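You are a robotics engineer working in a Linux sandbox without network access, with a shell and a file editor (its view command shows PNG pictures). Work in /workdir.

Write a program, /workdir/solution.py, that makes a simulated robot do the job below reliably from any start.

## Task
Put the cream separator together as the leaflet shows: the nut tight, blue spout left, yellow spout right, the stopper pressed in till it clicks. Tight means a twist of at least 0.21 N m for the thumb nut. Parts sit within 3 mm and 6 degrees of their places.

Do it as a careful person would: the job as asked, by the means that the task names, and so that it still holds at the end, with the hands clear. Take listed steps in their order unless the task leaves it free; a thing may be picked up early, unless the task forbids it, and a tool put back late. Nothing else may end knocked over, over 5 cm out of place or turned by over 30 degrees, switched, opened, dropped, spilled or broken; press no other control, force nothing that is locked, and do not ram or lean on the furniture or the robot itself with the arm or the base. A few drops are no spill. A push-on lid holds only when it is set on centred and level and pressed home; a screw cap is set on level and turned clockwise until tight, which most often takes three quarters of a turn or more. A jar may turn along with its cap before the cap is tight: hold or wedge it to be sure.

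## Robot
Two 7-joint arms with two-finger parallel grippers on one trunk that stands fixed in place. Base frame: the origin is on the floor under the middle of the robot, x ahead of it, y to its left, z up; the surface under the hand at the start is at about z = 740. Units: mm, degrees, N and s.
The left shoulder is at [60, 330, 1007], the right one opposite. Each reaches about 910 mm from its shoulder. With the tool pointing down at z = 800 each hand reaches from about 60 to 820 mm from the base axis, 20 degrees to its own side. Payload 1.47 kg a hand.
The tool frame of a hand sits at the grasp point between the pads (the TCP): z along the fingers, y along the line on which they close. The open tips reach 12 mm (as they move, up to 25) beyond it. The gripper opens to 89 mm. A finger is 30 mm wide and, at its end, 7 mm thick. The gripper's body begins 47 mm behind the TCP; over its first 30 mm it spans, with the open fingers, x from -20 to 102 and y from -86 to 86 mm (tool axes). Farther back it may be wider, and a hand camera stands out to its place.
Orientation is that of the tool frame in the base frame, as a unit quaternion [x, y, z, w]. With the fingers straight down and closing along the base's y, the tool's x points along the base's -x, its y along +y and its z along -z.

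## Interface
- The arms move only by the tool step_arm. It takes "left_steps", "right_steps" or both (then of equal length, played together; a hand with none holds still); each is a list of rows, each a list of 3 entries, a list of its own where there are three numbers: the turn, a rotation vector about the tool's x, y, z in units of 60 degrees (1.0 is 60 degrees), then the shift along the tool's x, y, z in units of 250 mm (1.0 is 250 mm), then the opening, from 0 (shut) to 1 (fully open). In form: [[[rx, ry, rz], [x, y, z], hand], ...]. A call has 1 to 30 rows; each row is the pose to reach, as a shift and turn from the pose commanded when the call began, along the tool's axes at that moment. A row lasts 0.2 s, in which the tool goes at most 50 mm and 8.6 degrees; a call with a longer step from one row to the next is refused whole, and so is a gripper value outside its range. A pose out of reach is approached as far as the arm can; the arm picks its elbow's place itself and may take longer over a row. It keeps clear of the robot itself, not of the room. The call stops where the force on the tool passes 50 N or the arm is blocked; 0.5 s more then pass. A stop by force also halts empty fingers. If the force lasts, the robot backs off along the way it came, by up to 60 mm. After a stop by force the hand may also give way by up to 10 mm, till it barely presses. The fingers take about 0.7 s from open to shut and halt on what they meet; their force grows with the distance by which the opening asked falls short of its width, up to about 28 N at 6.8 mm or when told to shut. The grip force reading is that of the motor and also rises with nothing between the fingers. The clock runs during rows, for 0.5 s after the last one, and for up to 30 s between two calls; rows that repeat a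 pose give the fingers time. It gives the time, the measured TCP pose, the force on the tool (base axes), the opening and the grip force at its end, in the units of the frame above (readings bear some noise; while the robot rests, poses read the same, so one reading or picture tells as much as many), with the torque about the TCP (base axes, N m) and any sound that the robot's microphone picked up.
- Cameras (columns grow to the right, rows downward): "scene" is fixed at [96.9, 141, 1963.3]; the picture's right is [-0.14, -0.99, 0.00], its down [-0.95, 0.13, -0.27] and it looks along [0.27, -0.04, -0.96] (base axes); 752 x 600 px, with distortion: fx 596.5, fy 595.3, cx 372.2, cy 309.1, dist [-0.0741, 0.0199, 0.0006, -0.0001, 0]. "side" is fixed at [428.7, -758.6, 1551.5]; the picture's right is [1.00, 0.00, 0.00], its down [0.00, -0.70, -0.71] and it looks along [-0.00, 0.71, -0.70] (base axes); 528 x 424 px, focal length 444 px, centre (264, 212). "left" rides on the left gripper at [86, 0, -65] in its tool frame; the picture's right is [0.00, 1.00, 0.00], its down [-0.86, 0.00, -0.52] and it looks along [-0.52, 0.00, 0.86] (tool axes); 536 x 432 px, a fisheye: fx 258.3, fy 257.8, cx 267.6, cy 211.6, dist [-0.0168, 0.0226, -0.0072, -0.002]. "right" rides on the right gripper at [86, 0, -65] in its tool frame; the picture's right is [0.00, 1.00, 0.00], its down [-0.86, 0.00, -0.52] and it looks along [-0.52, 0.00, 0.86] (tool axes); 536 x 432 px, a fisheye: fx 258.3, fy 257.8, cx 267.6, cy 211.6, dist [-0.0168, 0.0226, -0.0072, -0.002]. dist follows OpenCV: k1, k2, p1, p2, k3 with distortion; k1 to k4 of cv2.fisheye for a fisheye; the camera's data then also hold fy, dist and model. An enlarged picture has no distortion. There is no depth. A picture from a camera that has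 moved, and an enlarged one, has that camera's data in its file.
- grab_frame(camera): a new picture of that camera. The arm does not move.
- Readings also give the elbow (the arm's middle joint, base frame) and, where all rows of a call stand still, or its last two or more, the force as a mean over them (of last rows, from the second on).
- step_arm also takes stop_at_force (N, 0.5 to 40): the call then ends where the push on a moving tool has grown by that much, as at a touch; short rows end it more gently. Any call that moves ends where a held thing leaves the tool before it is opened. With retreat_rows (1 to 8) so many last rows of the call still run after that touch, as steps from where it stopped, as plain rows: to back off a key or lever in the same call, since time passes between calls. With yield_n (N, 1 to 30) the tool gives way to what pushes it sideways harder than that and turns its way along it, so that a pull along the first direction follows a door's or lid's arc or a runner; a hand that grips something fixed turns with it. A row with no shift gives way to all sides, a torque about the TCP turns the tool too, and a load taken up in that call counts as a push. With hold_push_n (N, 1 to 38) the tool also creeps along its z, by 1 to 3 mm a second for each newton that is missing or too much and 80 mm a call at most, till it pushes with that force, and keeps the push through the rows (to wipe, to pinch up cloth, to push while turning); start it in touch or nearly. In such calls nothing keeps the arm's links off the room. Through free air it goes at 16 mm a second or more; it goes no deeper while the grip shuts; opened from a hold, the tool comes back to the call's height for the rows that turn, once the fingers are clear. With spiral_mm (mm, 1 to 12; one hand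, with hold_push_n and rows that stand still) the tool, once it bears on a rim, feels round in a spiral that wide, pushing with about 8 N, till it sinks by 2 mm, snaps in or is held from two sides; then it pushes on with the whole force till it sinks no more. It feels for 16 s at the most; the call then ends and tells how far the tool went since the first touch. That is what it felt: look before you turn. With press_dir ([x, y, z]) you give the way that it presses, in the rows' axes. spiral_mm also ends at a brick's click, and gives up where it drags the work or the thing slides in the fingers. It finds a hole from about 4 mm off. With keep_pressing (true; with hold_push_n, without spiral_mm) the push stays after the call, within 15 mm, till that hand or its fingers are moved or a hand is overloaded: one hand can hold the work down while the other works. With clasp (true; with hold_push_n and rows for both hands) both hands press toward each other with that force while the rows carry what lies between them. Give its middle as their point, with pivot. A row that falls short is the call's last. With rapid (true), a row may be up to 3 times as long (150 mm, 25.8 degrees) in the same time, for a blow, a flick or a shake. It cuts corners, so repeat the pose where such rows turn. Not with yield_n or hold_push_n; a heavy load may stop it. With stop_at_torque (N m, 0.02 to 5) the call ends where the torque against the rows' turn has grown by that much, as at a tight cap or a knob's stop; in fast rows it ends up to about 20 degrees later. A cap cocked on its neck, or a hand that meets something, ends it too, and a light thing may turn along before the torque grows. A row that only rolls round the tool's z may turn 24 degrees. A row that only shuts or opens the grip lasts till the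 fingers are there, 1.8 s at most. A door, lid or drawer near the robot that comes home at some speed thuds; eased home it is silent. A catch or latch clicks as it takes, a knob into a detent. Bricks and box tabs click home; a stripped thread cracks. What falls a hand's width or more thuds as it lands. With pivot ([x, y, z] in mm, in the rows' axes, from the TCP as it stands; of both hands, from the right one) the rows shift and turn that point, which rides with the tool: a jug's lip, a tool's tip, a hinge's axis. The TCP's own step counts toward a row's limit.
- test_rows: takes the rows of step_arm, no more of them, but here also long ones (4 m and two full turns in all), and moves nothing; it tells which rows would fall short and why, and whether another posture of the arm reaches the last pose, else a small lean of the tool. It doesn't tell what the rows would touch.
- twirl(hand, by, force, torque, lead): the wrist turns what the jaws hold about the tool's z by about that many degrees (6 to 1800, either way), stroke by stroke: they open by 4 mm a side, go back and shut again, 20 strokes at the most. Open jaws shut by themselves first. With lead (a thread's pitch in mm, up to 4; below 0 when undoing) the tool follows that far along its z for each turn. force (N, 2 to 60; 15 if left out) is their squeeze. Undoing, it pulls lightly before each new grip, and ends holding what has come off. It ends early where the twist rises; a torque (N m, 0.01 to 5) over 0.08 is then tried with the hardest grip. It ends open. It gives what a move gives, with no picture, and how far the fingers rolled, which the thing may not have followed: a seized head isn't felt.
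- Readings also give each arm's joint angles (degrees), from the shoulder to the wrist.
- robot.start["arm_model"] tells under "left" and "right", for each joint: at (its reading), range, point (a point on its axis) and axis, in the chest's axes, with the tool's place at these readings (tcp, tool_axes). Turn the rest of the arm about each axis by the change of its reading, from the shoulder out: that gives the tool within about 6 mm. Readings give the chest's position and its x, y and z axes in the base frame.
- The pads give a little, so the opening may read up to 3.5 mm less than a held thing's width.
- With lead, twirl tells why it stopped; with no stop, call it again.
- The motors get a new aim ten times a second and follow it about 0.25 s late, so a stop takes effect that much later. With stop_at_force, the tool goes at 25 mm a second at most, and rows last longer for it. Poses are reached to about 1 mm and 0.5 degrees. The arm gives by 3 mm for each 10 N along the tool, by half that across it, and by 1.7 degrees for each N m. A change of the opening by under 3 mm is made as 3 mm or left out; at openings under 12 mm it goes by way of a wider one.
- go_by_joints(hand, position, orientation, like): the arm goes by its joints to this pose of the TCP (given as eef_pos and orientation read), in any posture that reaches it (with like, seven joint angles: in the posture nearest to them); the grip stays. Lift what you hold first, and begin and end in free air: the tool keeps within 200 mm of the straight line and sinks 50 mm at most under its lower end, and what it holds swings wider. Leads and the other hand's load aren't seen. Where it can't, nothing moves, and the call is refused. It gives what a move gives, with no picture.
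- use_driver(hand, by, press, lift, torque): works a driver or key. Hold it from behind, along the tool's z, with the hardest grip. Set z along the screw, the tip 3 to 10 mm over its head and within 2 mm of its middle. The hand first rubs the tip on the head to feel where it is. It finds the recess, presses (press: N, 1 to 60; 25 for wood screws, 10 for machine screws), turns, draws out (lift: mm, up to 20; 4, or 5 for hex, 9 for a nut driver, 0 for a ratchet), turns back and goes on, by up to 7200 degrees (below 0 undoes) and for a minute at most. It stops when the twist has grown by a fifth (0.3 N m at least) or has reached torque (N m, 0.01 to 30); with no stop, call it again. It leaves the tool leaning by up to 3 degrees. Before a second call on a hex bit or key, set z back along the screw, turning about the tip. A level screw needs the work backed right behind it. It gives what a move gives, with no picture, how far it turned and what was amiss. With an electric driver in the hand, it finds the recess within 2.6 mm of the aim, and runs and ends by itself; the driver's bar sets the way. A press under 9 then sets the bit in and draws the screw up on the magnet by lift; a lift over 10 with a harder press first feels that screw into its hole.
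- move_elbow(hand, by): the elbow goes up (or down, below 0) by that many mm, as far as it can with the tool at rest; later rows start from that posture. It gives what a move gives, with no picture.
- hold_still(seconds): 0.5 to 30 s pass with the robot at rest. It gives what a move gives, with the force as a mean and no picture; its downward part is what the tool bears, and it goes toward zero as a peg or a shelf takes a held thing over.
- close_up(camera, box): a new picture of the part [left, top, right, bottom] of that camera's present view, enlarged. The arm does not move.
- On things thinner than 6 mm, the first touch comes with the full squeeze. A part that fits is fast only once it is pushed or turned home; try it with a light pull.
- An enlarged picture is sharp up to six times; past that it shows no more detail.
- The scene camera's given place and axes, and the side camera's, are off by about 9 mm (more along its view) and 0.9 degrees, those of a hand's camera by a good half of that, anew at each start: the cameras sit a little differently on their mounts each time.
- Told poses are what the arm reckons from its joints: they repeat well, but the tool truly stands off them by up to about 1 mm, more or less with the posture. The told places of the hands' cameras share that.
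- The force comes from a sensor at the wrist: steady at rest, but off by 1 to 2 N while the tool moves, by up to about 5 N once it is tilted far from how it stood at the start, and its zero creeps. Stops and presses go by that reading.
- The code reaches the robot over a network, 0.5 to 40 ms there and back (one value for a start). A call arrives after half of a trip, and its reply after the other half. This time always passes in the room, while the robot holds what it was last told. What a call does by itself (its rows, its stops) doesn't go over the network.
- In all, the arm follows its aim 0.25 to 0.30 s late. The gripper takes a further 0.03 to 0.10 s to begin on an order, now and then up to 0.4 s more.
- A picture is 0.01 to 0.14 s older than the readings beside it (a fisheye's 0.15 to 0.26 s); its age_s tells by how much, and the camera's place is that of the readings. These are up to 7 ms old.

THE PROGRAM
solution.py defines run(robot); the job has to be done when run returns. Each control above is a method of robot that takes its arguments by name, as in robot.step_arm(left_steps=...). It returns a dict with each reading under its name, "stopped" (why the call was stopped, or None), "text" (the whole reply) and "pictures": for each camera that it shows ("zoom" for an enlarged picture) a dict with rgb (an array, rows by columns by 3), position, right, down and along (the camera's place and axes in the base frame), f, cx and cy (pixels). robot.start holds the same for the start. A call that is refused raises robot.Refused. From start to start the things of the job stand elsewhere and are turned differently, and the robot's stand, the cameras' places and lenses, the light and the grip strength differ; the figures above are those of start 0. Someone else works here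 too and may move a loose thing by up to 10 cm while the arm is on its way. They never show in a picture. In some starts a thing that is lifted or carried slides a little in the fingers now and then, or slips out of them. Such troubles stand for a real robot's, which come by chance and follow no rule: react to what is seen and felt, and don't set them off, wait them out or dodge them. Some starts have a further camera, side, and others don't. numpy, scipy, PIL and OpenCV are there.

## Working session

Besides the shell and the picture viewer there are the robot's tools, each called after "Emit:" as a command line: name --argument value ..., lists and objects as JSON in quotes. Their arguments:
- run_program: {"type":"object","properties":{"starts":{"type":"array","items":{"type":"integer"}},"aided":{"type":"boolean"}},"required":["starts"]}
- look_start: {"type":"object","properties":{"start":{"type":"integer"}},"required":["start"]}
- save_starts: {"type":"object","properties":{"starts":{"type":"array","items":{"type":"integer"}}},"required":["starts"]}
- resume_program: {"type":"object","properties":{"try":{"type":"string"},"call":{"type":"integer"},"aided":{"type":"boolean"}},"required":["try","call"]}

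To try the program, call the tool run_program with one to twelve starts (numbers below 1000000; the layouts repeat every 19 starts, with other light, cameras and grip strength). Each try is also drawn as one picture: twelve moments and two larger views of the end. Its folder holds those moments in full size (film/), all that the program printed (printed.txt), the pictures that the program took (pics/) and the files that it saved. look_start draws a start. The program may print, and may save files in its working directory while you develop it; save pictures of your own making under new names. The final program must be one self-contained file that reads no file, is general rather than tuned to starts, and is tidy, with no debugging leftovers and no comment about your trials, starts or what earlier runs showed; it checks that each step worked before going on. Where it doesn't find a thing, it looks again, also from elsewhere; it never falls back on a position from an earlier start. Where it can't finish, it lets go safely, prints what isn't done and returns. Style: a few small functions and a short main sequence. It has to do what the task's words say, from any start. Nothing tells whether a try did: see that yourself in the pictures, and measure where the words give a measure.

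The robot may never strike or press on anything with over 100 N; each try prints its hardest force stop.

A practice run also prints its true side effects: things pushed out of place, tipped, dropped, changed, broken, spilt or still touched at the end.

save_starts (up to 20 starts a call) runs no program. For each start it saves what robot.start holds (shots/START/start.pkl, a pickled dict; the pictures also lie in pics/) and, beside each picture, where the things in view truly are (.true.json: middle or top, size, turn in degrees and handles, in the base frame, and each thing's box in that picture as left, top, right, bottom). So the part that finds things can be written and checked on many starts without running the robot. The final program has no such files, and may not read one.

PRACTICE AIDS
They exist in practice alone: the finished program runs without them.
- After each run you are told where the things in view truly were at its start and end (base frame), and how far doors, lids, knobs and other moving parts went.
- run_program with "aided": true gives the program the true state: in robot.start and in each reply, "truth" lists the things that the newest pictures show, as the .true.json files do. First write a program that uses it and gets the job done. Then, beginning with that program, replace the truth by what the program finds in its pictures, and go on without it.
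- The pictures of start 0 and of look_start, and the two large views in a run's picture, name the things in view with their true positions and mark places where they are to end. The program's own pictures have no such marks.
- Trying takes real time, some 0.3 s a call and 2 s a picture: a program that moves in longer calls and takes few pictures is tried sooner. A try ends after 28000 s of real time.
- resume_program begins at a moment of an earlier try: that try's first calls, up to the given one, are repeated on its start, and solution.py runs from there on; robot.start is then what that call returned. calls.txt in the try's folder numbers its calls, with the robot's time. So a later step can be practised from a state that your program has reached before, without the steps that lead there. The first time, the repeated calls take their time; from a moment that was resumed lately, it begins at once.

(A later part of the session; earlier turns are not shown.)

View /workdir/dev/m0.png

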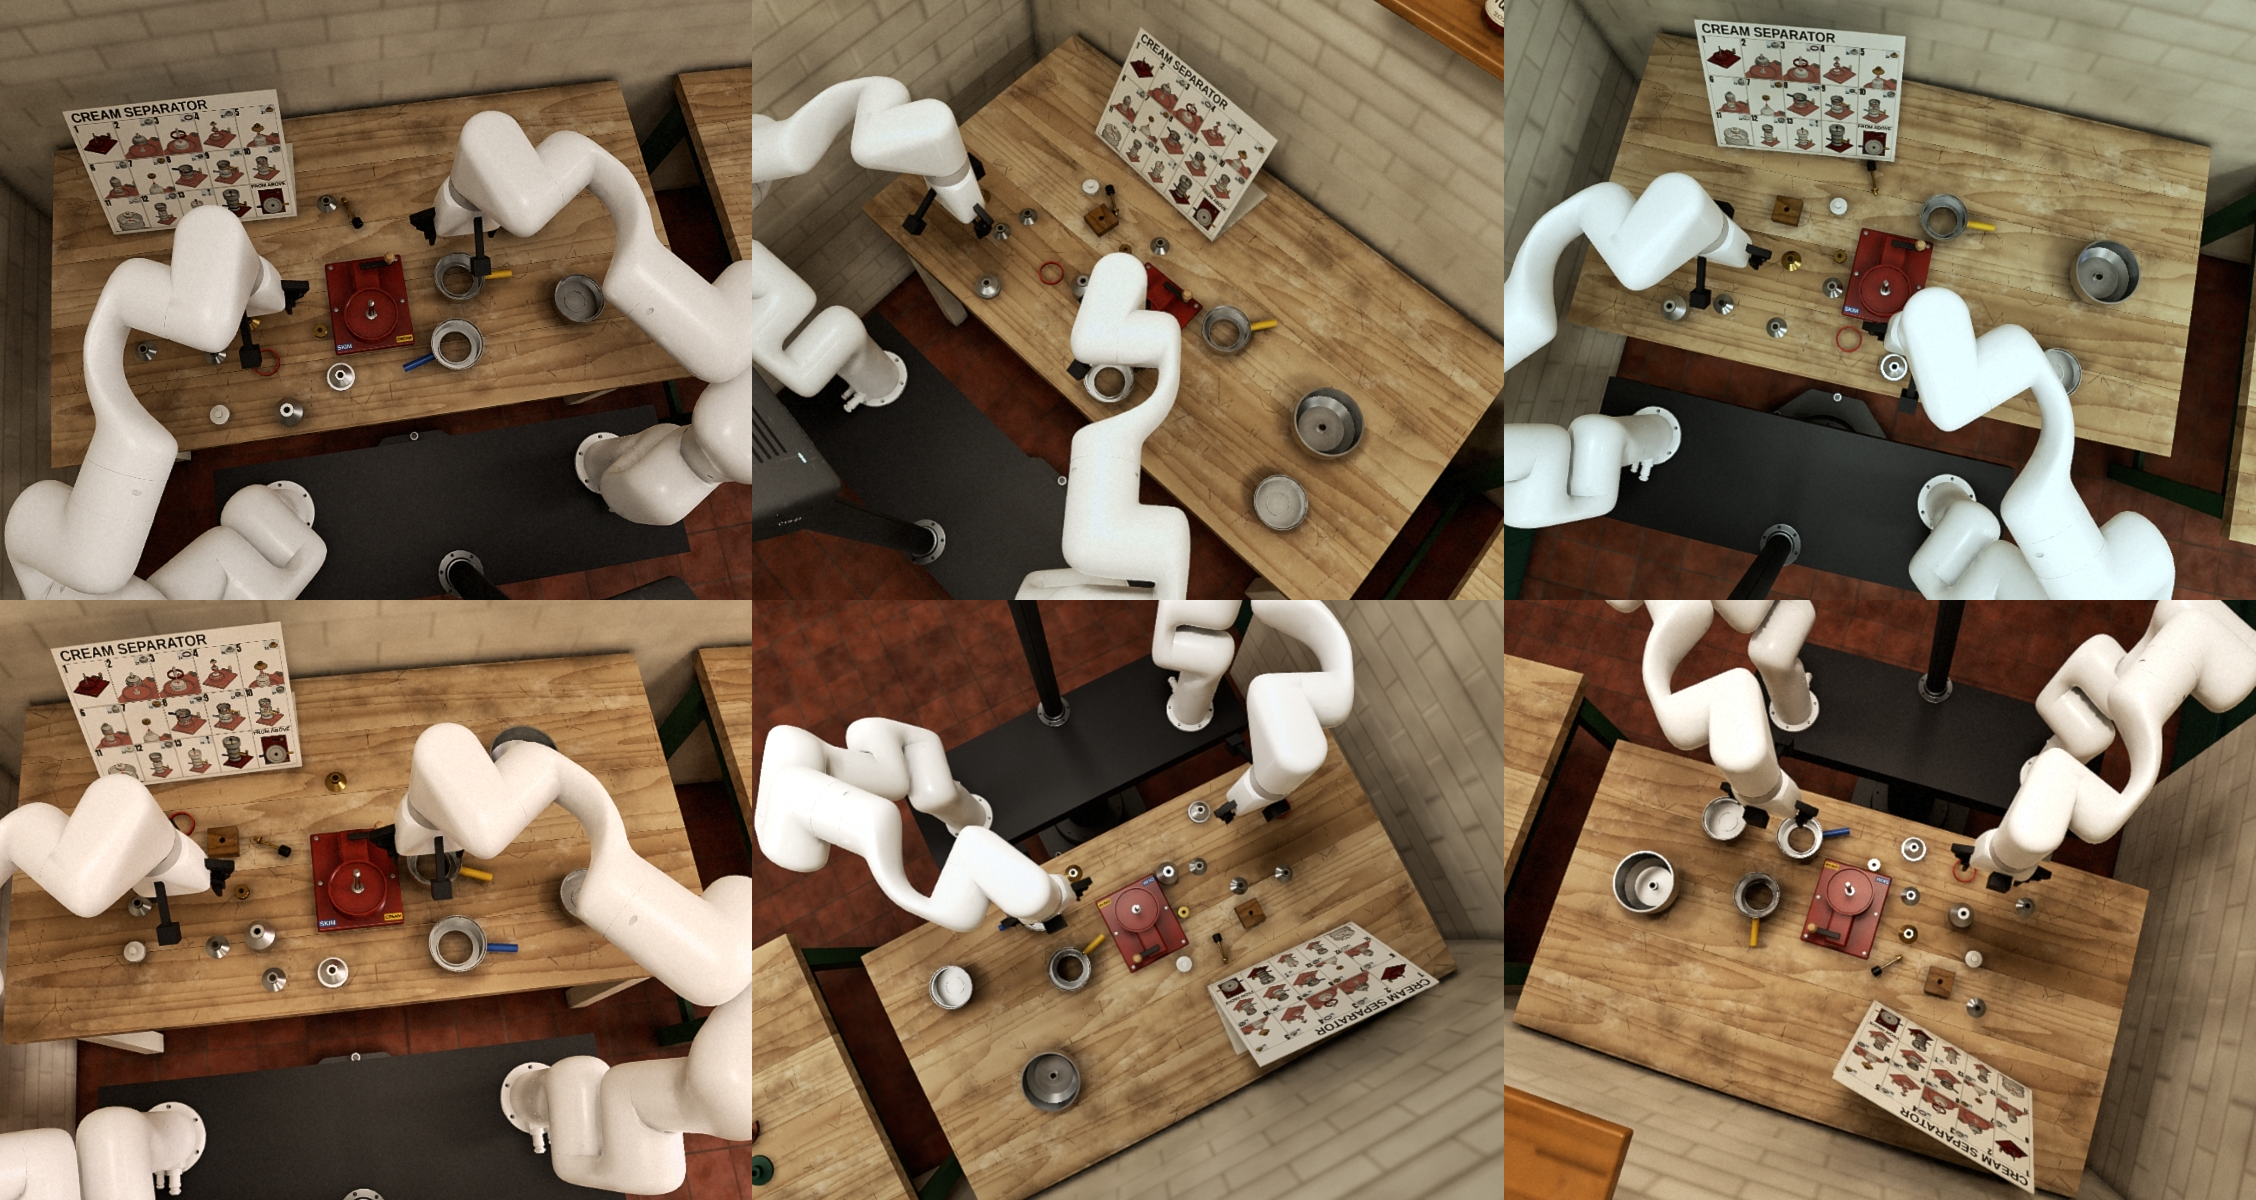

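View /workdir/dev/m1.png

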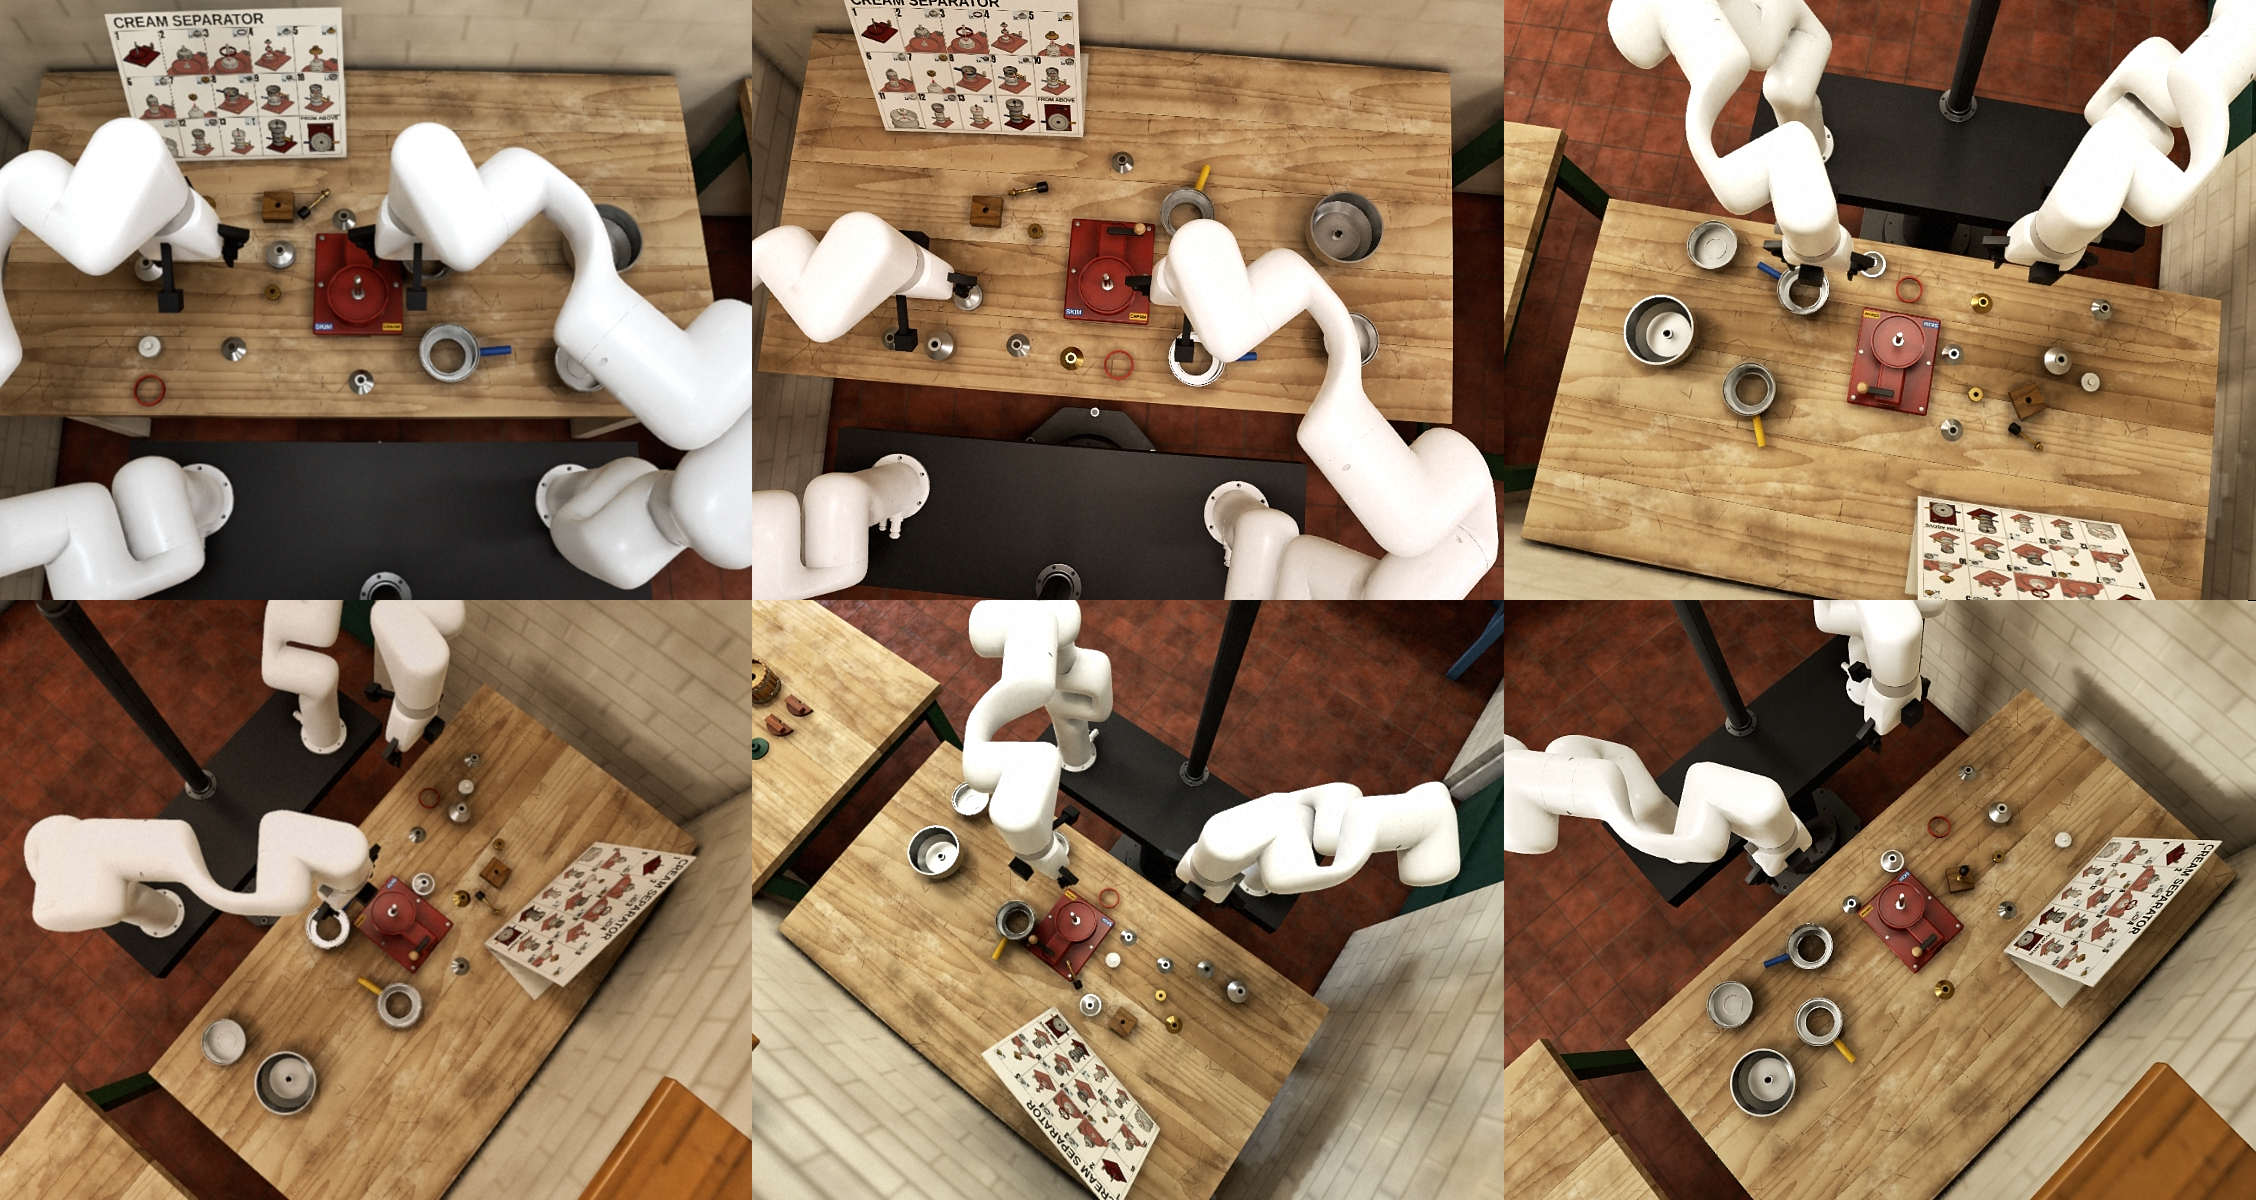

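```bash
cd /workdir; cat > solution.py <<'E'
def run(robot):
    r=robot.close_up(camera="scene",box=[180,10,410,170])
    print(r['text']); print({k:(v if k!='rgb' else v.shape) for k,v in r['pictures']['zoom'].items()})
    for y in (35,95):
        for x in (190,255,320):
            r=robot.close_up(camera="scene",box=[x,y,x+90,y+68])
    print({k:(v if k!='rgb' else v.shape) for k,v in r['pictures']['zoom'].items()})
    for b in ([330,220,440,330],[400,170,500,250],[550,225,650,315],[250,170,390,280],[140,260,290,350],[310,310,420,400],[500,320,600,410]):
        r=robot.close_up(camera="scene",box=b)
        print({k:(v if k!='rgb' else v.shape) for k,v in r['pictures']['zoom'].items()})
    r=robot.close_up(camera="left",box=[200,100,300,200])
    print(r['text']); print({k:(v if k!='rgb' else v.shape) for k,v in r['pictures']['zoom'].items()})
    r=robot.grab_frame(camera="left")
    print(r.keys()); print(r['text'])
    print(r.get('truth'))
E
```

```text
(no output)
```

Emit:
run_program --starts '[2]' --aided true

```text
start 2: the program ran to its end; ended at 0 s after 16 calls; force stops 0; side effects: none; picture: runs/002_start2/film.png
truly, at the start (base frame, mm): bowl foot middle [323.0, -156.0, 755.0], turned 61.0 degrees; rubber ring middle [363.0, -44.0, 744.0], turned -146.0 degrees; steel cone middle [353.0, 120.0, 749.0], turned -47.0 degrees; steel cone middle [379.0, 252.0, 749.0], turned 75.0 degrees; steel cone middle [469.0, 18.0, 749.0], turned -43.0 degrees; brass cone middle [510.0, 125.0, 749.0], turned -126.0 degrees; bowl hood middle [343.0, 350.0, 768.0], turned -161.0 degrees; blue spout middle [333.0, -322.0, 765.0], turned -91.0 degrees; yellow spout middle [675.0, -225.0, 764.0], turned -86.0 degrees; float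 chamber middle [385.0, -502.0, 761.0], turned -69.0 degrees; milk float middle [657.0, 48.0, 751.0], turned 136.0 degrees; milk tank middle [622.0, -565.0, 777.0], turned 163.0 degrees; thumb nut middle [541.0, 18.0, 747.0], turned -43.0 degrees; tank stopper middle [741.0, -15.0, 750.0], turned -83.0 degrees; tap block middle [620.0, 160.0, 751.0], turned -90.0 degrees
truly, at the end (base frame, mm): bowl foot middle [323.0, -156.0, 755.0], turned 61.0 degrees; rubber ring middle [363.0, -44.0, 744.0], turned -146.0 degrees; steel cone middle [353.0, 120.0, 749.0], turned -47.0 degrees; steel cone middle [379.0, 252.0, 749.0], turned 75.0 degrees; steel cone middle [469.0, 18.0, 749.0], turned -43.0 degrees; brass cone middle [510.0, 125.0, 749.0], turned -126.0 degrees; bowl hood middle [343.0, 350.0, 768.0], turned -161.0 degrees; blue spout middle [333.0, -322.0, 765.0], turned -91.0 degrees; yellow spout middle [675.0, -225.0, 764.0], turned -86.0 degrees; float chamber middle [385.0, -502.0, 761.0], turned -69.0 degrees; milk float middle [657.0, 48.0, 751.0], turned 136.0 degrees; milk tank middle [622.0, -565.0, 777.0], turned 163.0 degrees; thumb nut middle [541.0, 18.0, 747.0], turned -43.0 degrees; tank stopper middle [741.0, -15.0, 750.0], turned -83.0 degrees; tap block middle [620.0, 160.0, 751.0], turned -90.0 degrees
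4.82 times; it has an f, cx and cy of its own
{'position': array([ 346.5,  164. , 1134. ]), 'right': array([-7.e-04,  1.e+00,  2.e-04]), 'down': array([8.560e-01, 4.000e-04, 5.169e-01]), 'along': array([ 5.169e-01,  6.000e-04, -8.560e-01]), 'f': 1245.3, 'cx': 362.9, 'cy': 591.9, 'age_s': 0.231, 'rgb': (536, 536, 3)}
dict_keys(['stopped', 'text', 'taken', 'truth', 'pictures'])
taken
[{'name': 'bowl foot', 'centre': [323.0, -156.0, 755.0], 'size': [58.0, 58.0, 30.0], 'yaw': 61.0, 'tilt': 0, 'foot_top_z': [740.0, 770.0]}, {'name': 'rubber ring', 'centre': [363.0, -44.0, 744.0], 'size': [58.0, 58.0, 8.0], 'yaw': -146.0, 'tilt': 0, 'foot_top_z': [740.0, 748.0]}, {'name': 'steel cone', 'centre': [353.0, 120.0, 749.0], 'size': [47.0, 47.0, 18.0], 'yaw': -47.0, 'tilt': 0, 'foot_top_z': [740.0, 757.0]}, {'name': 'steel cone', 'centre': [379.0, 252.0, 749.0], 'size': [47.0, 47.0, 18.0], 'yaw': 75.0, 'tilt': 0, 'foot_top_z': [740.0, 757.0]}, {'name': 'steel cone', 'centre': [469.0, 18.0, 749.0], 'size': [47.0, 47.0, 18.0], 'yaw': -43.0, 'tilt': 0, 'foot_top_z': [740.0, 757.0]}, {'name': 'brass cone', 'centre': [510.0, 125.0, 749.0], 'size': [47.0, 47.0, 18.0], 'yaw': -126.0, 'tilt': 0, 'foot_top_z': [740.0, 757.0]}, {'name': 'bowl hood', 'centre': [343.0, 350.0, 768.0], 'size': [58.0, 58.0, 56.0], 'yaw': -161.0, 'tilt': 0, 'foot_top_z': [740.0, 796.0]}, {'name': 'blue spout', 'centre': [333.0, -322.0, 765.0], 'size': [173.0, 109.0, 51.0], 'yaw': -91.0, 'tilt': 0, 'foot_top_z': [740.0, 791.0]}, {'name': 'yellow spout', 'centre': [675.0, -225.0, 764.0], 'size': [173.0, 109.0, 48.0], 'yaw': -86.0, 'tilt': 0, 'foot_top_z': [740.0, 788.0]}, {'name': 'float chamber', 'centre': [385.0, -502.0, 761.0], 'size': [109.0, 109.0, 42.0], 'yaw': -69.0, 'tilt': 0, 'foot_top_z': [740.0, 782.0]}, {'name':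 'milk float', 'centre': [657.0, 48.0, 751.0], 'size': [40.0, 40.0, 22.0], 'yaw': 136.0, 'tilt': 0, 'foot_top_z': [740.0, 762.0]}, {'name': 'milk tank', 'centre': [622.0, -565.0, 777.0], 'size': [141.0, 141.0, 75.0], 'yaw': 163.0, 'tilt': 0, 'foot_top_z': [740.0, 815.0]}, {'name': 'thumb nut', 'centre': [541.0, 18.0, 747.0], 'size': [30.0, 30.0, 15.0], 'yaw': -43.0, 'tilt': 0, 'foot_top_z': [740.0, 755.0]}, {'name': 'tank stopper', 'centre': [741.0, -15.0, 750.0], 'size': [22.0, 22.0, 83.0], 'yaw': -83.0, 'tilt': 88, 'foot_top_z': [736.0, 764.0]}, {'name': 'tap block', 'centre': [620.0, 160.0, 751.0], 'size': [60.0, 60.0, 22.0], 'yaw': -90.0, 'tilt': 0, 'foot_top_z': [740.0, 762.0]}]
```

```bash
cd /workdir; ls runs runs/002_start2 runs/002_start2/*/; head -c 3000 runs/002_start2/printed.txt; cat runs/002_start2/calls.txt
```

```text
runs:
002_start2

runs/002_start2:
calls.txt
film
film.png
pics
printed.txt
solution.py

runs/002_start2/film/:
00_0s.png
01_0s.png
02_0s.png
03_0s.png
04_0s.png
05_0s.png
06_0s.png
07_0s.png
08_0s.png
09_0s.png
10_0s.png
11_0s.png

runs/002_start2/pics/:
000_left.json
000_left.png
000_right.json
000_right.png
000_scene.json
000_scene.png
000_side.json
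000_side.png
001_zoom.json
001_zoom.png
002_zoom.json
002_zoom.png
003_zoom.json
003_zoom.png
004_zoom.json
004_zoom.png
005_zoom.json
005_zoom.png
006_zoom.json
006_zoom.png
007_zoom.json
007_zoom.png
008_zoom.json
008_zoom.png
009_zoom.json
009_zoom.png
010_zoom.json
010_zoom.png
011_zoom.json
011_zoom.png
012_zoom.json
012_zoom.png
013_zoom.json
013_zoom.png
014_zoom.json
014_zoom.png
015_zoom.json
015_zoom.png
016_left.json
016_left.png
3.18 times; it has an f, cx and cy of its own
{'position': array([ 262.7, -127.2, 1982.5]), 'right': array([ 0.232 , -0.9727,  0.    ]), 'down': array([-0.9632, -0.2297, -0.1398]), 'along': array([ 0.136 ,  0.0324, -0.9902]), 'f': 1779.8, 'cx': 629.0, 'cy': 1013.1, 'age_s': 0.049, 'rgb': (599, 752, 3)}
{'position': array([ 262.7, -127.2, 1982.5]), 'right': array([ 0.232 , -0.9727,  0.    ]), 'down': array([-0.9632, -0.2297, -0.1398]), 'along': array([ 0.136 ,  0.0324, -0.9902]), 'f': 4624.3, 'cx': 436.1, 'cy': 1804.5, 'age_s': 0.073, 'rgb': (599, 752, 3)}
{'position': array([ 262.7, -127.2, 1982.5]), 'right': array([ 0.232 , -0.9727,  0.    ]), 'down': array([-0.9632, -0.2297, -0.1398]), 'along': array([ 0.136 ,  0.0324, -0.9902]), 'f': 3034.8, 'cx': 306.4, 'cy': 485.4, 'age_s': 0.083, 'rgb': (599, 752, 3)}
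{'position': array([ 262.7, -127.2, 1982.5]), 'right': array([ 0.232 , -0.9727,  0.    ]), 'down': array([-0.9632, -0.2297, -0.1398]), 'along': array([ 0.136 ,  0.0324, -0.9902]), 'f': 4118.1, 'cx': -200.7, 'cy': 1034.9, 'age_s': 0.036, 'rgb': (599, 752, 3)}
{'position': array([ 262.7, -127.2, 1982.5]), 'right': array([ 0.232 , -0.9727,  0.    ]), 'down': array([-0.9632, -0.2297, -0.1398]), 'along': array([ 0.136 ,  0.0324, -0.9902]), 'f': 3645.3, 'cx': -1130.3, 'cy': 560.3, 'age_s': 0.056, 'rgb': (599, 752, 3)}
{'position': array([ 262.7, -127.2, 1982.5]), 'right': array([ 0.232 , -0.9727,  0.    ]), 'down': array([-0.9632, -0.2297, -0.1398]), 'along': array([ 0.136 ,  0.0324, -0.9902]), 'f': 2982.7, 'cx': 656.5, 'cy': 751.7, 'age_s': 0.066, 'rgb': (599, 752, 3)}
{'position': array([ 262.7, -127.2, 1982.5]), 'right': array([ 0.232 , -0.9727,  0.    ]), 'down': array([-0.9632, -0.2297, -0.1398]), 'along': array([ 0.136 ,  0.0324, -0.9902]), 'f': 2751.3, 'cx': 1156.4, 'cy': 320.2, 'age_s': 0.086, 'rgb': (599, 752, 3)}
{'position': array([ 262.7, -127.2, 1982.5]), 'right': array([ 0.232 , -0.9727,  0.    ]), 'down': array([-0.9632, -0.2297, -0.1398]), 'along': array([ 0.136 ,  0.0324, -0.9902]), 'f': 3708.6, 'cx': 423.9, 'cy': -5.9, 'age_s': 0.096, 'rgb': (599, 752, 3)}
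{'position': array([ 262.7, -127.2, 1982.5]), 'right': array([ 0.232 , -0.9727,  0.    ]), 'down': array([-0.9632, -0.2297, -0.1398]), 'along': array([ 0.136 ,  0.0324, -0.9902]), 'f': 3662.7, 'cx': -799.9, 'cy': -71.5, 'age_s': 0.05, 'rgb': (599, 752, 3)}
4.82 times; it has an f, cx and cy of its own
{'position': array([ 346.5,  164. , 1134. ]), 'right': array([-7.e-04,  1.e+00,  2.e-04]), 'down': array([8.560e-01, 4.000e-04, 5.169e-01]), 'along': array([ 5.169e-01,  6.000e-04, -8.560e-01]), 'f': 1245.3, 'cx': 362.9, 'cy': 591.9, 'age_s': 0.231, 'rgb': (536, 536, 3)}
dict_keys(['stopped', 'text', 'taken', 'truth', 'pictures'])
taken
[{'name': 'bowl foot', 'centre': [323.0, -156.0, 755.0], 'size': [58.0, 58.0, 30.0], 'yaw': 61.0, 'tilt': 0, 'foot_top_z': [740.0, 770.0]}, {'name': 'rubber ring', 'centre': [363.0, -44.0, 744.0], 'size': [58.0, 58.0, 8.0], 'yaw': -146.0, 'tilt': 0, 1 0.0 s close_up
2 0.1 s close_up
3 0.1 s close_up
4 0.1 s close_up
5 0.1 s close_up
6 0.1 s close_up
7 0.1 s close_up
8 0.1 s close_up
9 0.2 s close_up
10 0.2 s close_up
11 0.2 s close_up
12 0.2 s close_up
13 0.2 s close_up
14 0.2 s close_up
15 0.2 s close_up
16 0.3 s grab_frame
```

View /workdir/runs/002_start2/film.png

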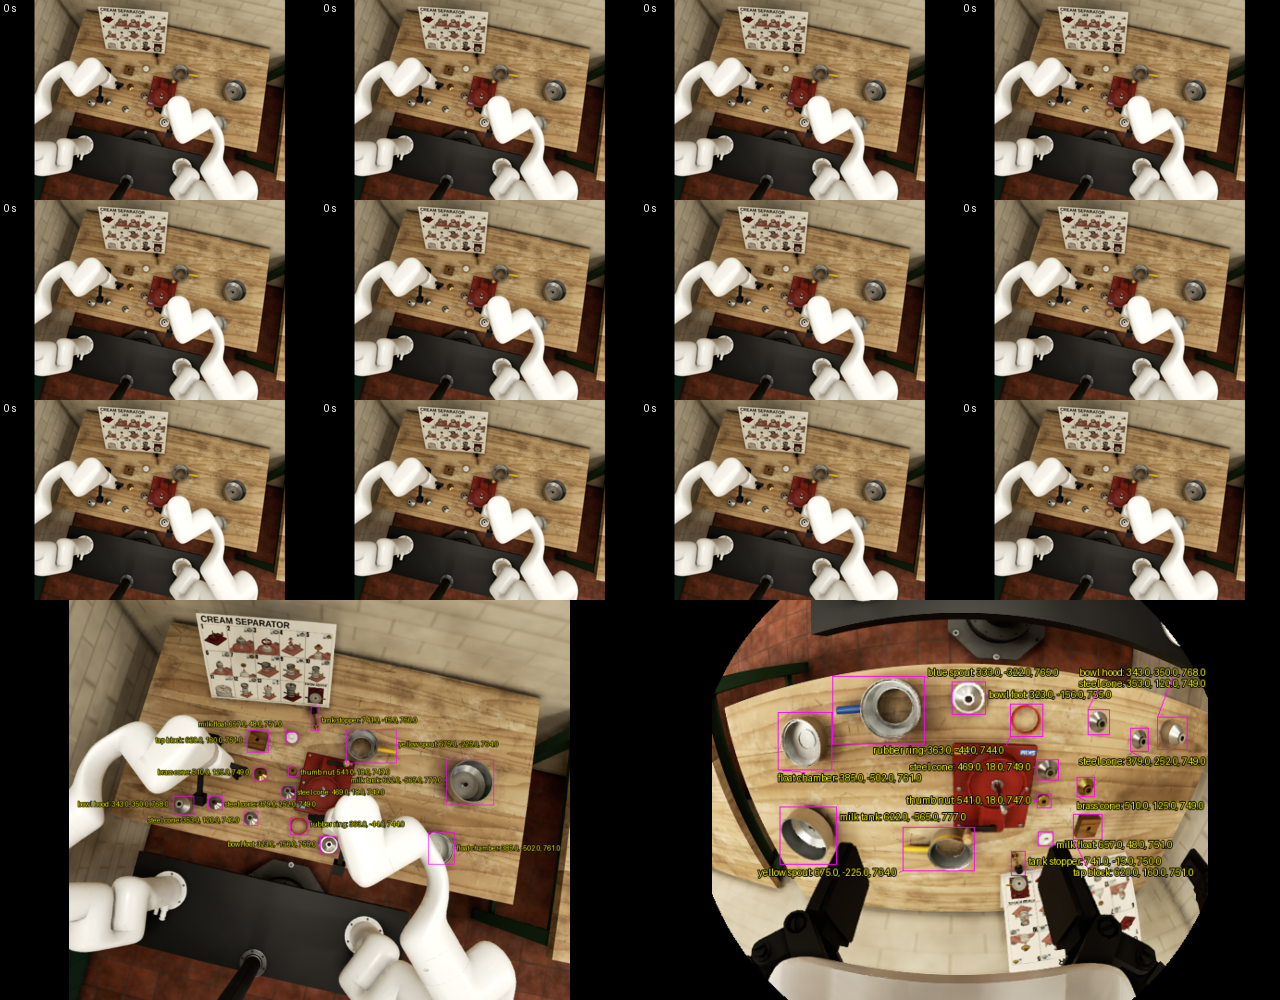

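```bash
cd /workdir; cat > dev/mont.py <<'E'
import sys
from PIL import Image, ImageDraw
out=sys.argv[1]; cols=int(sys.argv[2]); sc=float(sys.argv[3]); fs=sys.argv[4:]
ims=[Image.open(f).convert('RGB') for f in fs]
ims=[i.resize((int(i.width*sc),int(i.height*sc)),Image.LANCZOS) for i in ims]
w=max(i.width for i in ims);h=max(i.height for i in ims)
W=Image.new('RGB',(w*cols,h*((len(ims)+cols-1)//cols)))
for k,i in enumerate(ims):
    W.paste(i,((k%cols)*w,(k//cols)*h)); ImageDraw.Draw(W).text(((k%cols)*w+3,(k//cols)*h+3),fs[k].split('/')[-1],fill=(0,255,0))
W.save(out)
E
P=runs/002_start2/pics; python3 dev/mont.py dev/a.png 3 0.85 $P/00[2-7]_zoom.png; python3 dev/mont.py dev/b.png 3 0.85 $P/00[89]_zoom.png $P/01[0-3]_zoom.png
```

```text
(no output)
```

View /workdir/dev/a.png

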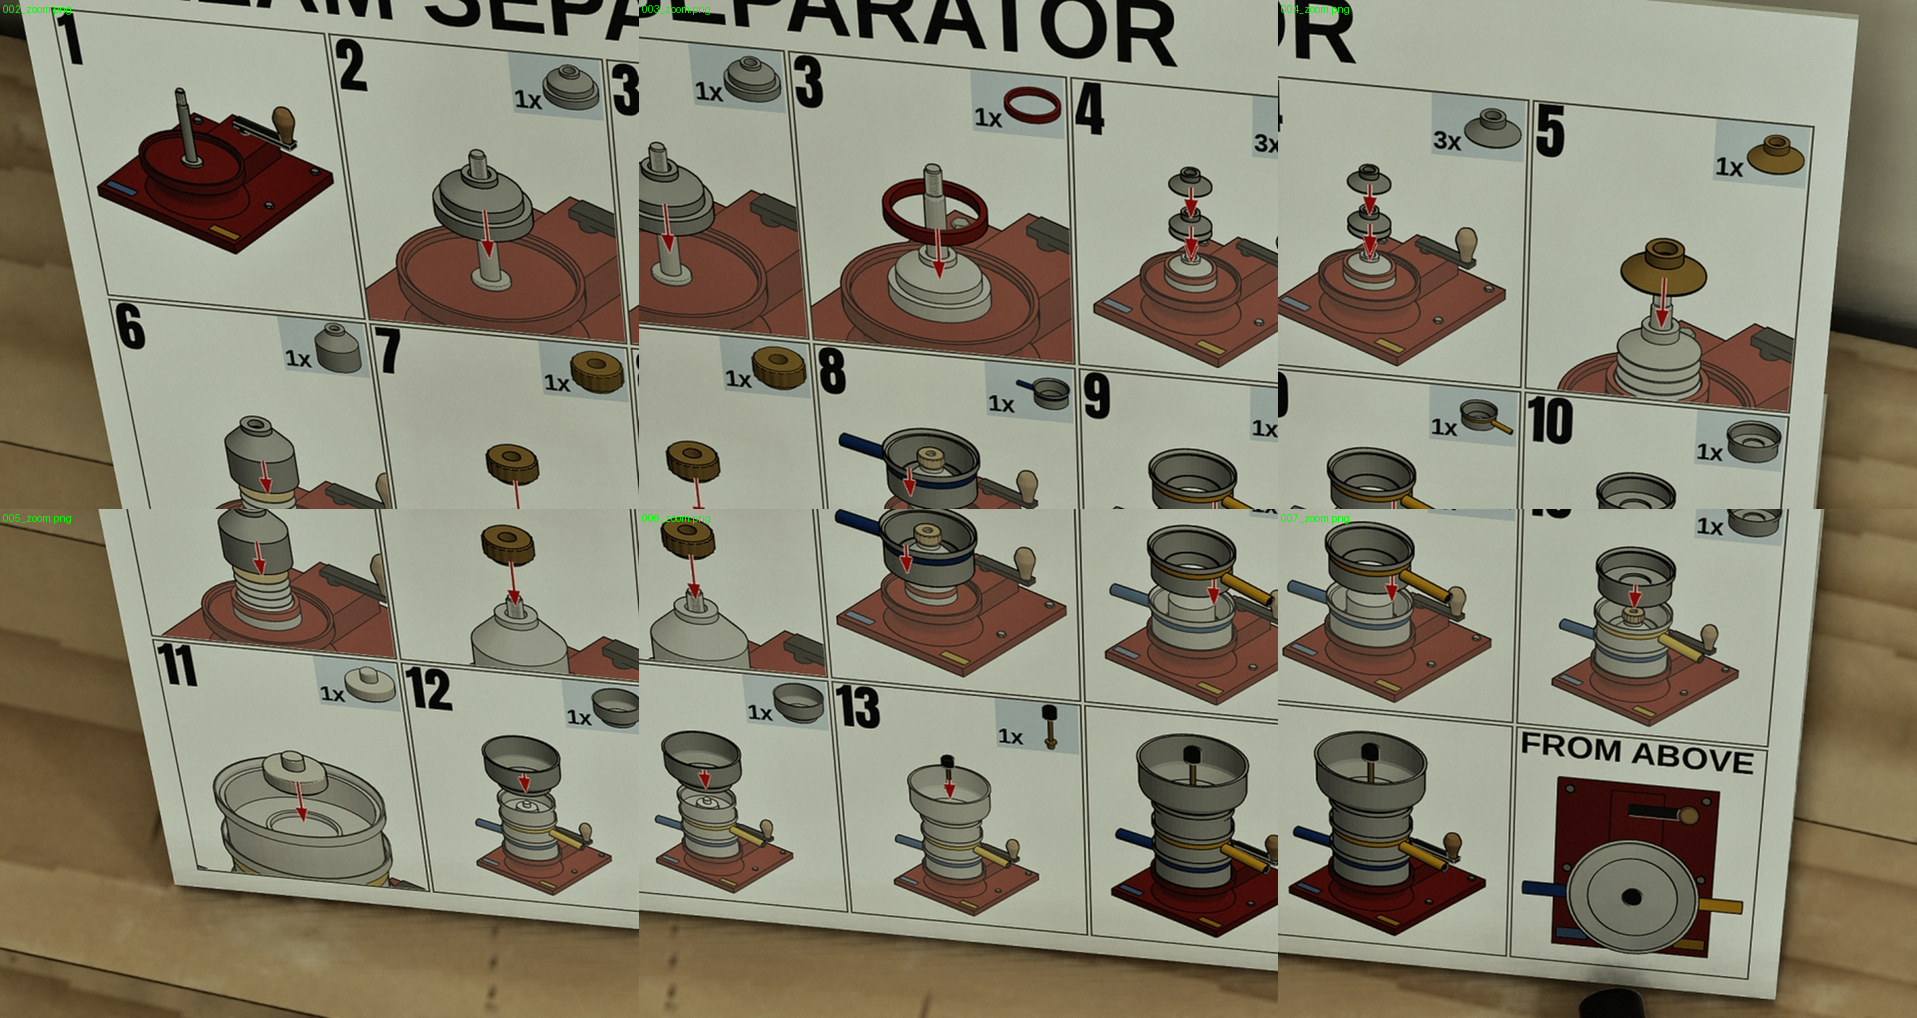

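View /workdir/dev/b.png

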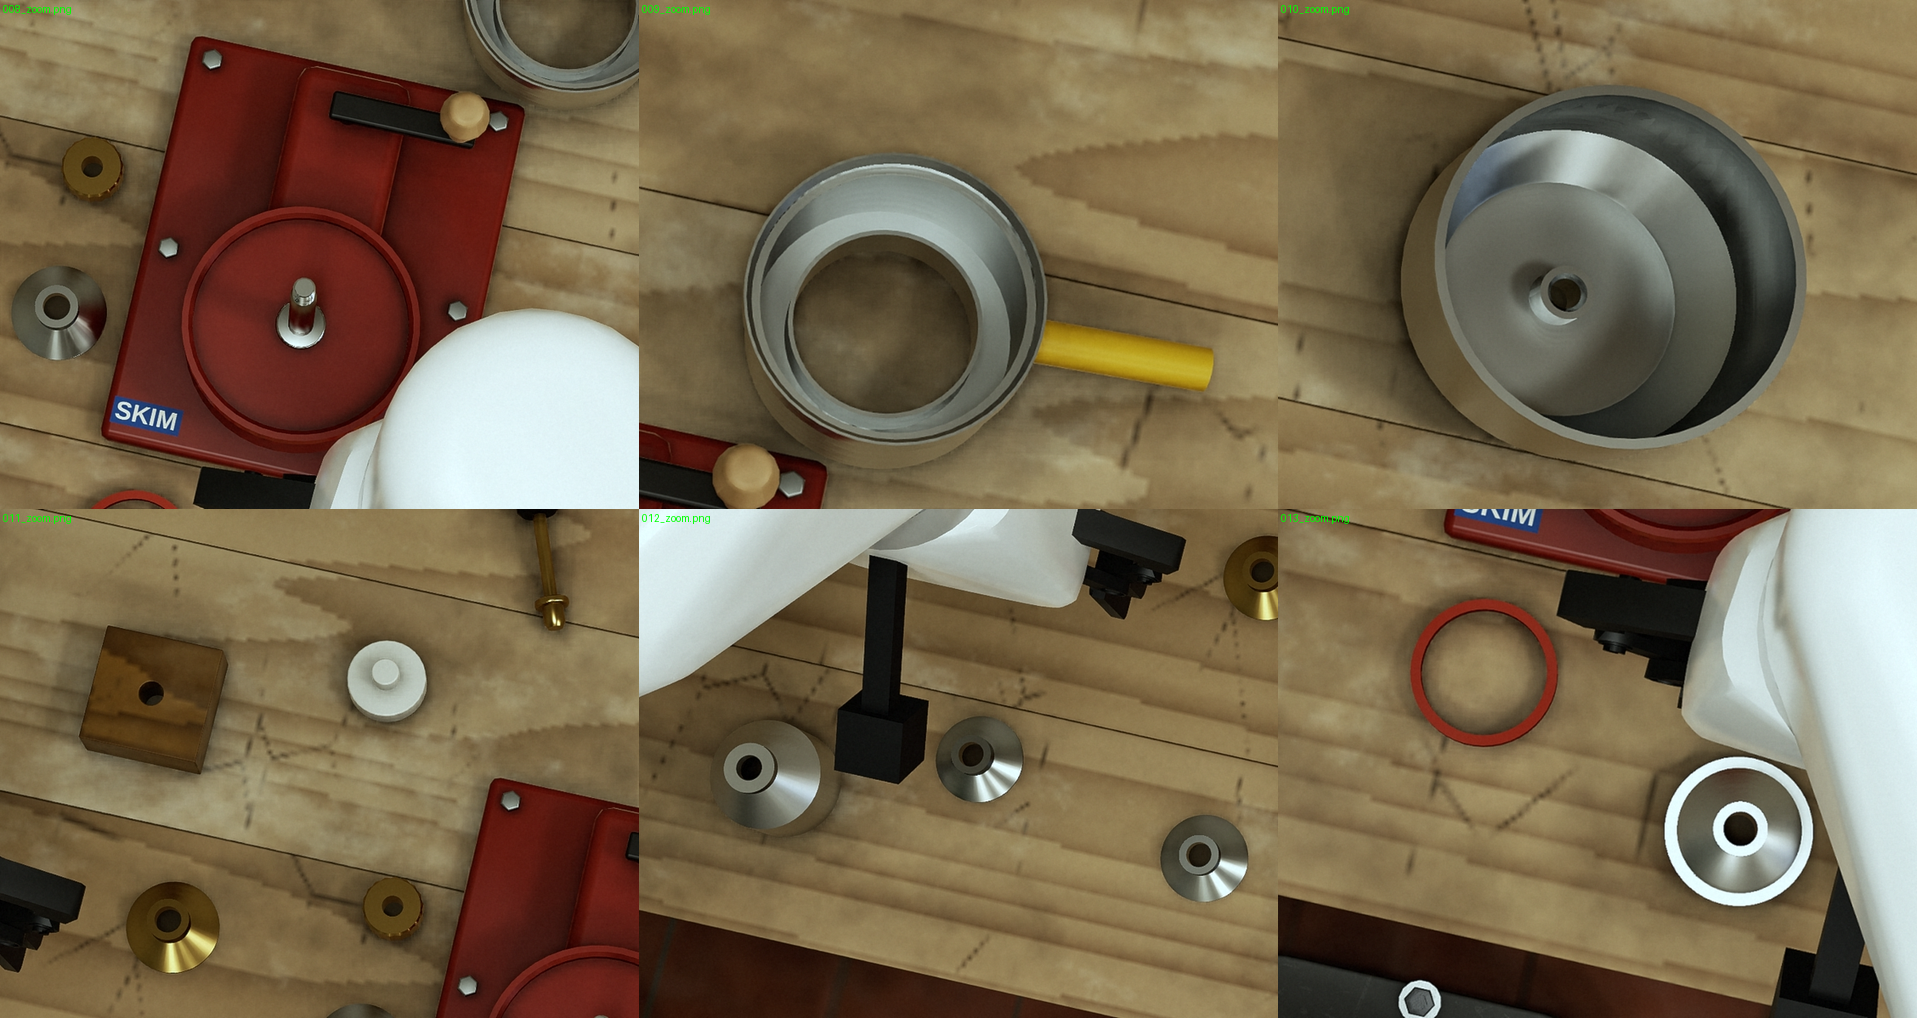

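Emit:
look_start --start 10

```text
time_s: 0.0
left_eef_pos: [323.5, 220.6, 1139.5]
left_orientation: [0.001, 1.0, 0.0, 0.0]
left_ft_force: [0.0, 0.0, 0.0]
left_wrist_torque: [0.0, 0.0, 0.0]
left_width: 88.9
left_grip_force: 0.0
left_joint angles: [66.3, -41.2, -25.5, 118.8, -16.7, 99.1, -136.3]
left_elbow: [17.1, 482.9, 1259.0]
right_eef_pos: [459.6, -46.5, 1125.6]
right_orientation: [-0.003, 1.0, -0.002, 0.0]
right_ft_force: [0.0, 0.0, 0.0]
right_wrist_torque: [0.0, 0.0, 0.0]
right_width: 88.9
right_grip_force: 0.1
right_joint angles: [26.0, 3.9, 9.9, 86.4, -0.8, 89.9, -144.4]
right_elbow: [120.2, -290.9, 1296.0]
chest position: [-0.0, -0.1, 1007.1]
chest axes: [[1.0, -0.0002, 0.0], [0.0002, 1.0, 0.0], [0.0, 0.0, 1.0]]
pictures: runs/003_start10/pics/000_scene.png, runs/003_start10/pics/000_right.png, runs/003_start10/pics/000_left.png, runs/003_start10/pics/000_side.png
```

```bash
cd /workdir; cat > dev/lib0.py <<'E'
import numpy as np, cv2, pickle, time
from scipy.spatial.transform import Rotation as Rot, Slerp
CAM_P=np.array([86.,0,-65]); 
def tool_axes(yaw,tilt=0.,roll=0.):
    return (Rot.from_euler('z',yaw,degrees=True)*Rot.from_euler('y',-tilt,degrees=True)*Rot.from_euler('x',180+roll,degrees=True)).as_matrix()
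def proj(pic,P):
    d=np.asarray(P,float)-pic['position']
    x,y,z=d@pic['right'],d@pic['down'],d@pic['along']
    m=pic.get('model')
    if m=='fisheye':
        r=np.hypot(x,y)+1e-9; t=np.arctan2(r,z); k=pic['dist']
        s=t*(1+k[0]*t**2+k[1]*t**4+k[2]*t**6+k[3]*t**8)/r; u,v=x*s,y*s
    else:
        u,v=x/z,y/z
        if m=='radial':
            k=pic['dist']; q=u*u+v*v; s=1+k[0]*q+k[1]*q*q+k[4]*q**3
            u,v=u*s+2*k[2]*u*v+k[3]*(q+2*u*u),v*s+k[2]*(q+2*v*v)+2*k[3]*u*v
    return np.stack([pic['f']*u+pic['cx'],pic.get('fy',pic['f'])*v+pic['cy']],-1)
LOG=[]
class Arm:
    def __init__(s,robot,side):
        s.robot,s.side=robot,side; s.read(robot.start); s.grip=min(1,s.width/88.7)
        s.lens=robot.start.get('pictures',{}).get(side) or robot.grab_frame(camera=side)['pictures'][side]
        s.mount=s.R.T@np.array([s.lens['right'],s.lens['down'],s.lens['along']]).T
    def read(s,r):
        s.r=r; s.p=np.array(r[s.side+'_eef_pos']); s.R=Rot.from_quat(r[s.side+'_orientation']).as_matrix()
        s.width=r[s.side+'_width']; s.q=r[s.side+'_joint angles']; s.F=np.array(r[s.side+'_ft_force']); s.T=np.array(r[s.side+'_wrist_torque'])
    def rows(s,poses,**kw):
        rows=[[(Rot.from_matrix(s.R.T@R).as_rotvec(degrees=True)/60).tolist(),(s.R.T@(p-s.p)/250).tolist(),float(s.grip)] for p,R in poses]
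        r=s.robot.step_arm(**{s.side+'_steps':rows},**kw); s.read(r); return r
    def move(s,p,R=None,step=40,turn=7.5,**kw):
        R=s.R if R is None else R; p=np.array(p,float)
        while True:
            rv=Rot.from_matrix(s.R.T@R).as_rotvec()
            n=int(max(1,np.ceil(np.linalg.norm(p-s.p)/step),np.ceil(np.degrees(np.linalg.norm(rv))/turn)))
            r=s.rows([(s.p+(p-s.p)*k/n,s.R@Rot.from_rotvec(rv*k/n).as_matrix()) for k in range(1,min(n,30)+1)],**kw)
            if n<=30 or r['stopped']: break
        s.err=(np.round(s.p-p,1).tolist(),round(np.degrees(Rot.from_matrix(s.R.T@R).magnitude()),2))
        if r['stopped']: print('  stopped',r['stopped'])
        return r
    def yaw(s):
        y=np.degrees(np.arctan2(s.R[0,1],-s.R[1,1]))
        sh=np.array([60,330 if s.side=='left' else -330]); az=np.degrees(np.arctan2(s.p[1]-sh[1],s.p[0]-sh[0]))
        g=az+(s.q[6] if s.side=='left' else -s.q[6])
        return y+360*round((g-y)/360)
    def go(s,p,yaw,tilt=0,roll=0,**kw):
        y0=s.yaw(); p0=s.p.copy(); n=int(max(1,np.ceil(abs(yaw-y0)/150)))
        for k in range(1,n+1): r=s.move(p0+(np.array(p)-p0)*k/n,tool_axes(y0+(yaw-y0)*k/n,tilt,roll),**kw)
        return r
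    def jaws(s,w):
        s.grip=min(1,w/89); return s.rows([(s.p,s.R)])
    def told(s):
        c=dict(s.lens); A=s.R@s.mount; c.update(position=s.p+s.R@CAM_P,right=A[:,0],down=A[:,1],along=A[:,2]); return c
    def zoom(s,P,rad,tag=''):
        c=s.told(); uv=proj(c,P); h=c['f']*rad/np.linalg.norm(np.array(P)-c['position'])
        box=[int(max(0,uv[0]-h)),int(max(0,uv[1]-h)),int(min(535,uv[0]+h)),int(min(431,uv[1]+h))]
        r=s.robot.close_up(camera=s.side,box=box); pic=r['pictures']['zoom']
        LOG.append(dict(tag=tag,side=s.side,p=s.p,R=s.R,pic=pic,P=P,w=s.width,truth=r.get('truth'),box=box)); return r
    def frame(s,tag=''):
        r=s.robot.grab_frame(camera=s.side); pic=r['pictures'][s.side]
        LOG.append(dict(tag=tag,side=s.side,p=s.p,R=s.R,pic=pic,w=s.width,truth=r.get('truth'))); return r
    def view(s,P,yaw,tilt,dist,off=0):
        R=tool_axes(yaw,tilt); a=np.radians(31+off); d=R@np.array([-np.sin(a),0,np.cos(a)])
        return s.go(np.array(P)-d*dist-R@CAM_P,yaw,tilt)
def save(): pickle.dump(LOG,open('log.pkl','wb'))
E
cat dev/lib0.py - > solution.py <<'E'
def run(robot):
    L,Rr=Arm(robot,'left'),Arm(robot,'right')
    T={}
    for t in robot.start['truth']: T.setdefault(t['name'],np.array(t['centre']))
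    print(L.yaw(),Rr.yaw())
    t0=time.time()
    r=Rr.go([350,-480,1080],90); print(r['text'],r.keys(),list(r['pictures']),time.time()-t0)
    B=[500,-110,790]
    for yaw,tilt,d in [(-150,0,300),(-90,0,260),(-30,-25,260),(30,0,260),(90,15,280),(130,-20,350)]:
        r=L.view(B,yaw,tilt,d); print(yaw,L.err,L.q,time.time()-t0); L.zoom(B,130,'base')
    L.frame('full')
    for n,yaw in [('bowl hood',0),('brass cone',-90),('milk float',-150),('thumb nut',-150),('tank stopper',-170),('tap block',-150),('rubber ring',-90),('bowl foot',-120)]:
        L.move([L.p[0],L.p[1],1000])
        for tilt,d in [(-25,300),(35,400)]:
            if tilt>0:
                yaw=np.degrees(np.arctan2(T[n][1]-330,T[n][0]-60))-140
            L.view(T[n],yaw,tilt,d); print(n,L.err,L.q,time.time()-t0); L.zoom(T[n],60 if 'ta' in n else 45,n)
    L.go([350,480,1080],-90)
    for yaw,tilt,d in [(150,0,300),(90,0,260),(30,-25,260),(-30,0,260),(-90,15,280),(-130,-20,350)]:
        r=Rr.view(B,yaw,tilt,d); print(yaw,Rr.err,Rr.q,time.time()-t0); Rr.zoom(B,130,'base')
    for n in ['blue spout','yellow spout','float chamber','milk tank']:
        Rr.move([Rr.p[0],Rr.p[1],1000])
        for tilt,d in [(-25,300),(5,300),(35,400)]:
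            yaw=np.degrees(np.arctan2(T[n][1]+330,T[n][0]-60))+(140 if T[n][0]>500 else 30)
            Rr.view(T[n],yaw,tilt,d); print(n,Rr.err,Rr.q,time.time()-t0); Rr.zoom(T[n],100,n)
    save()
E
```

```text
(no output)
```

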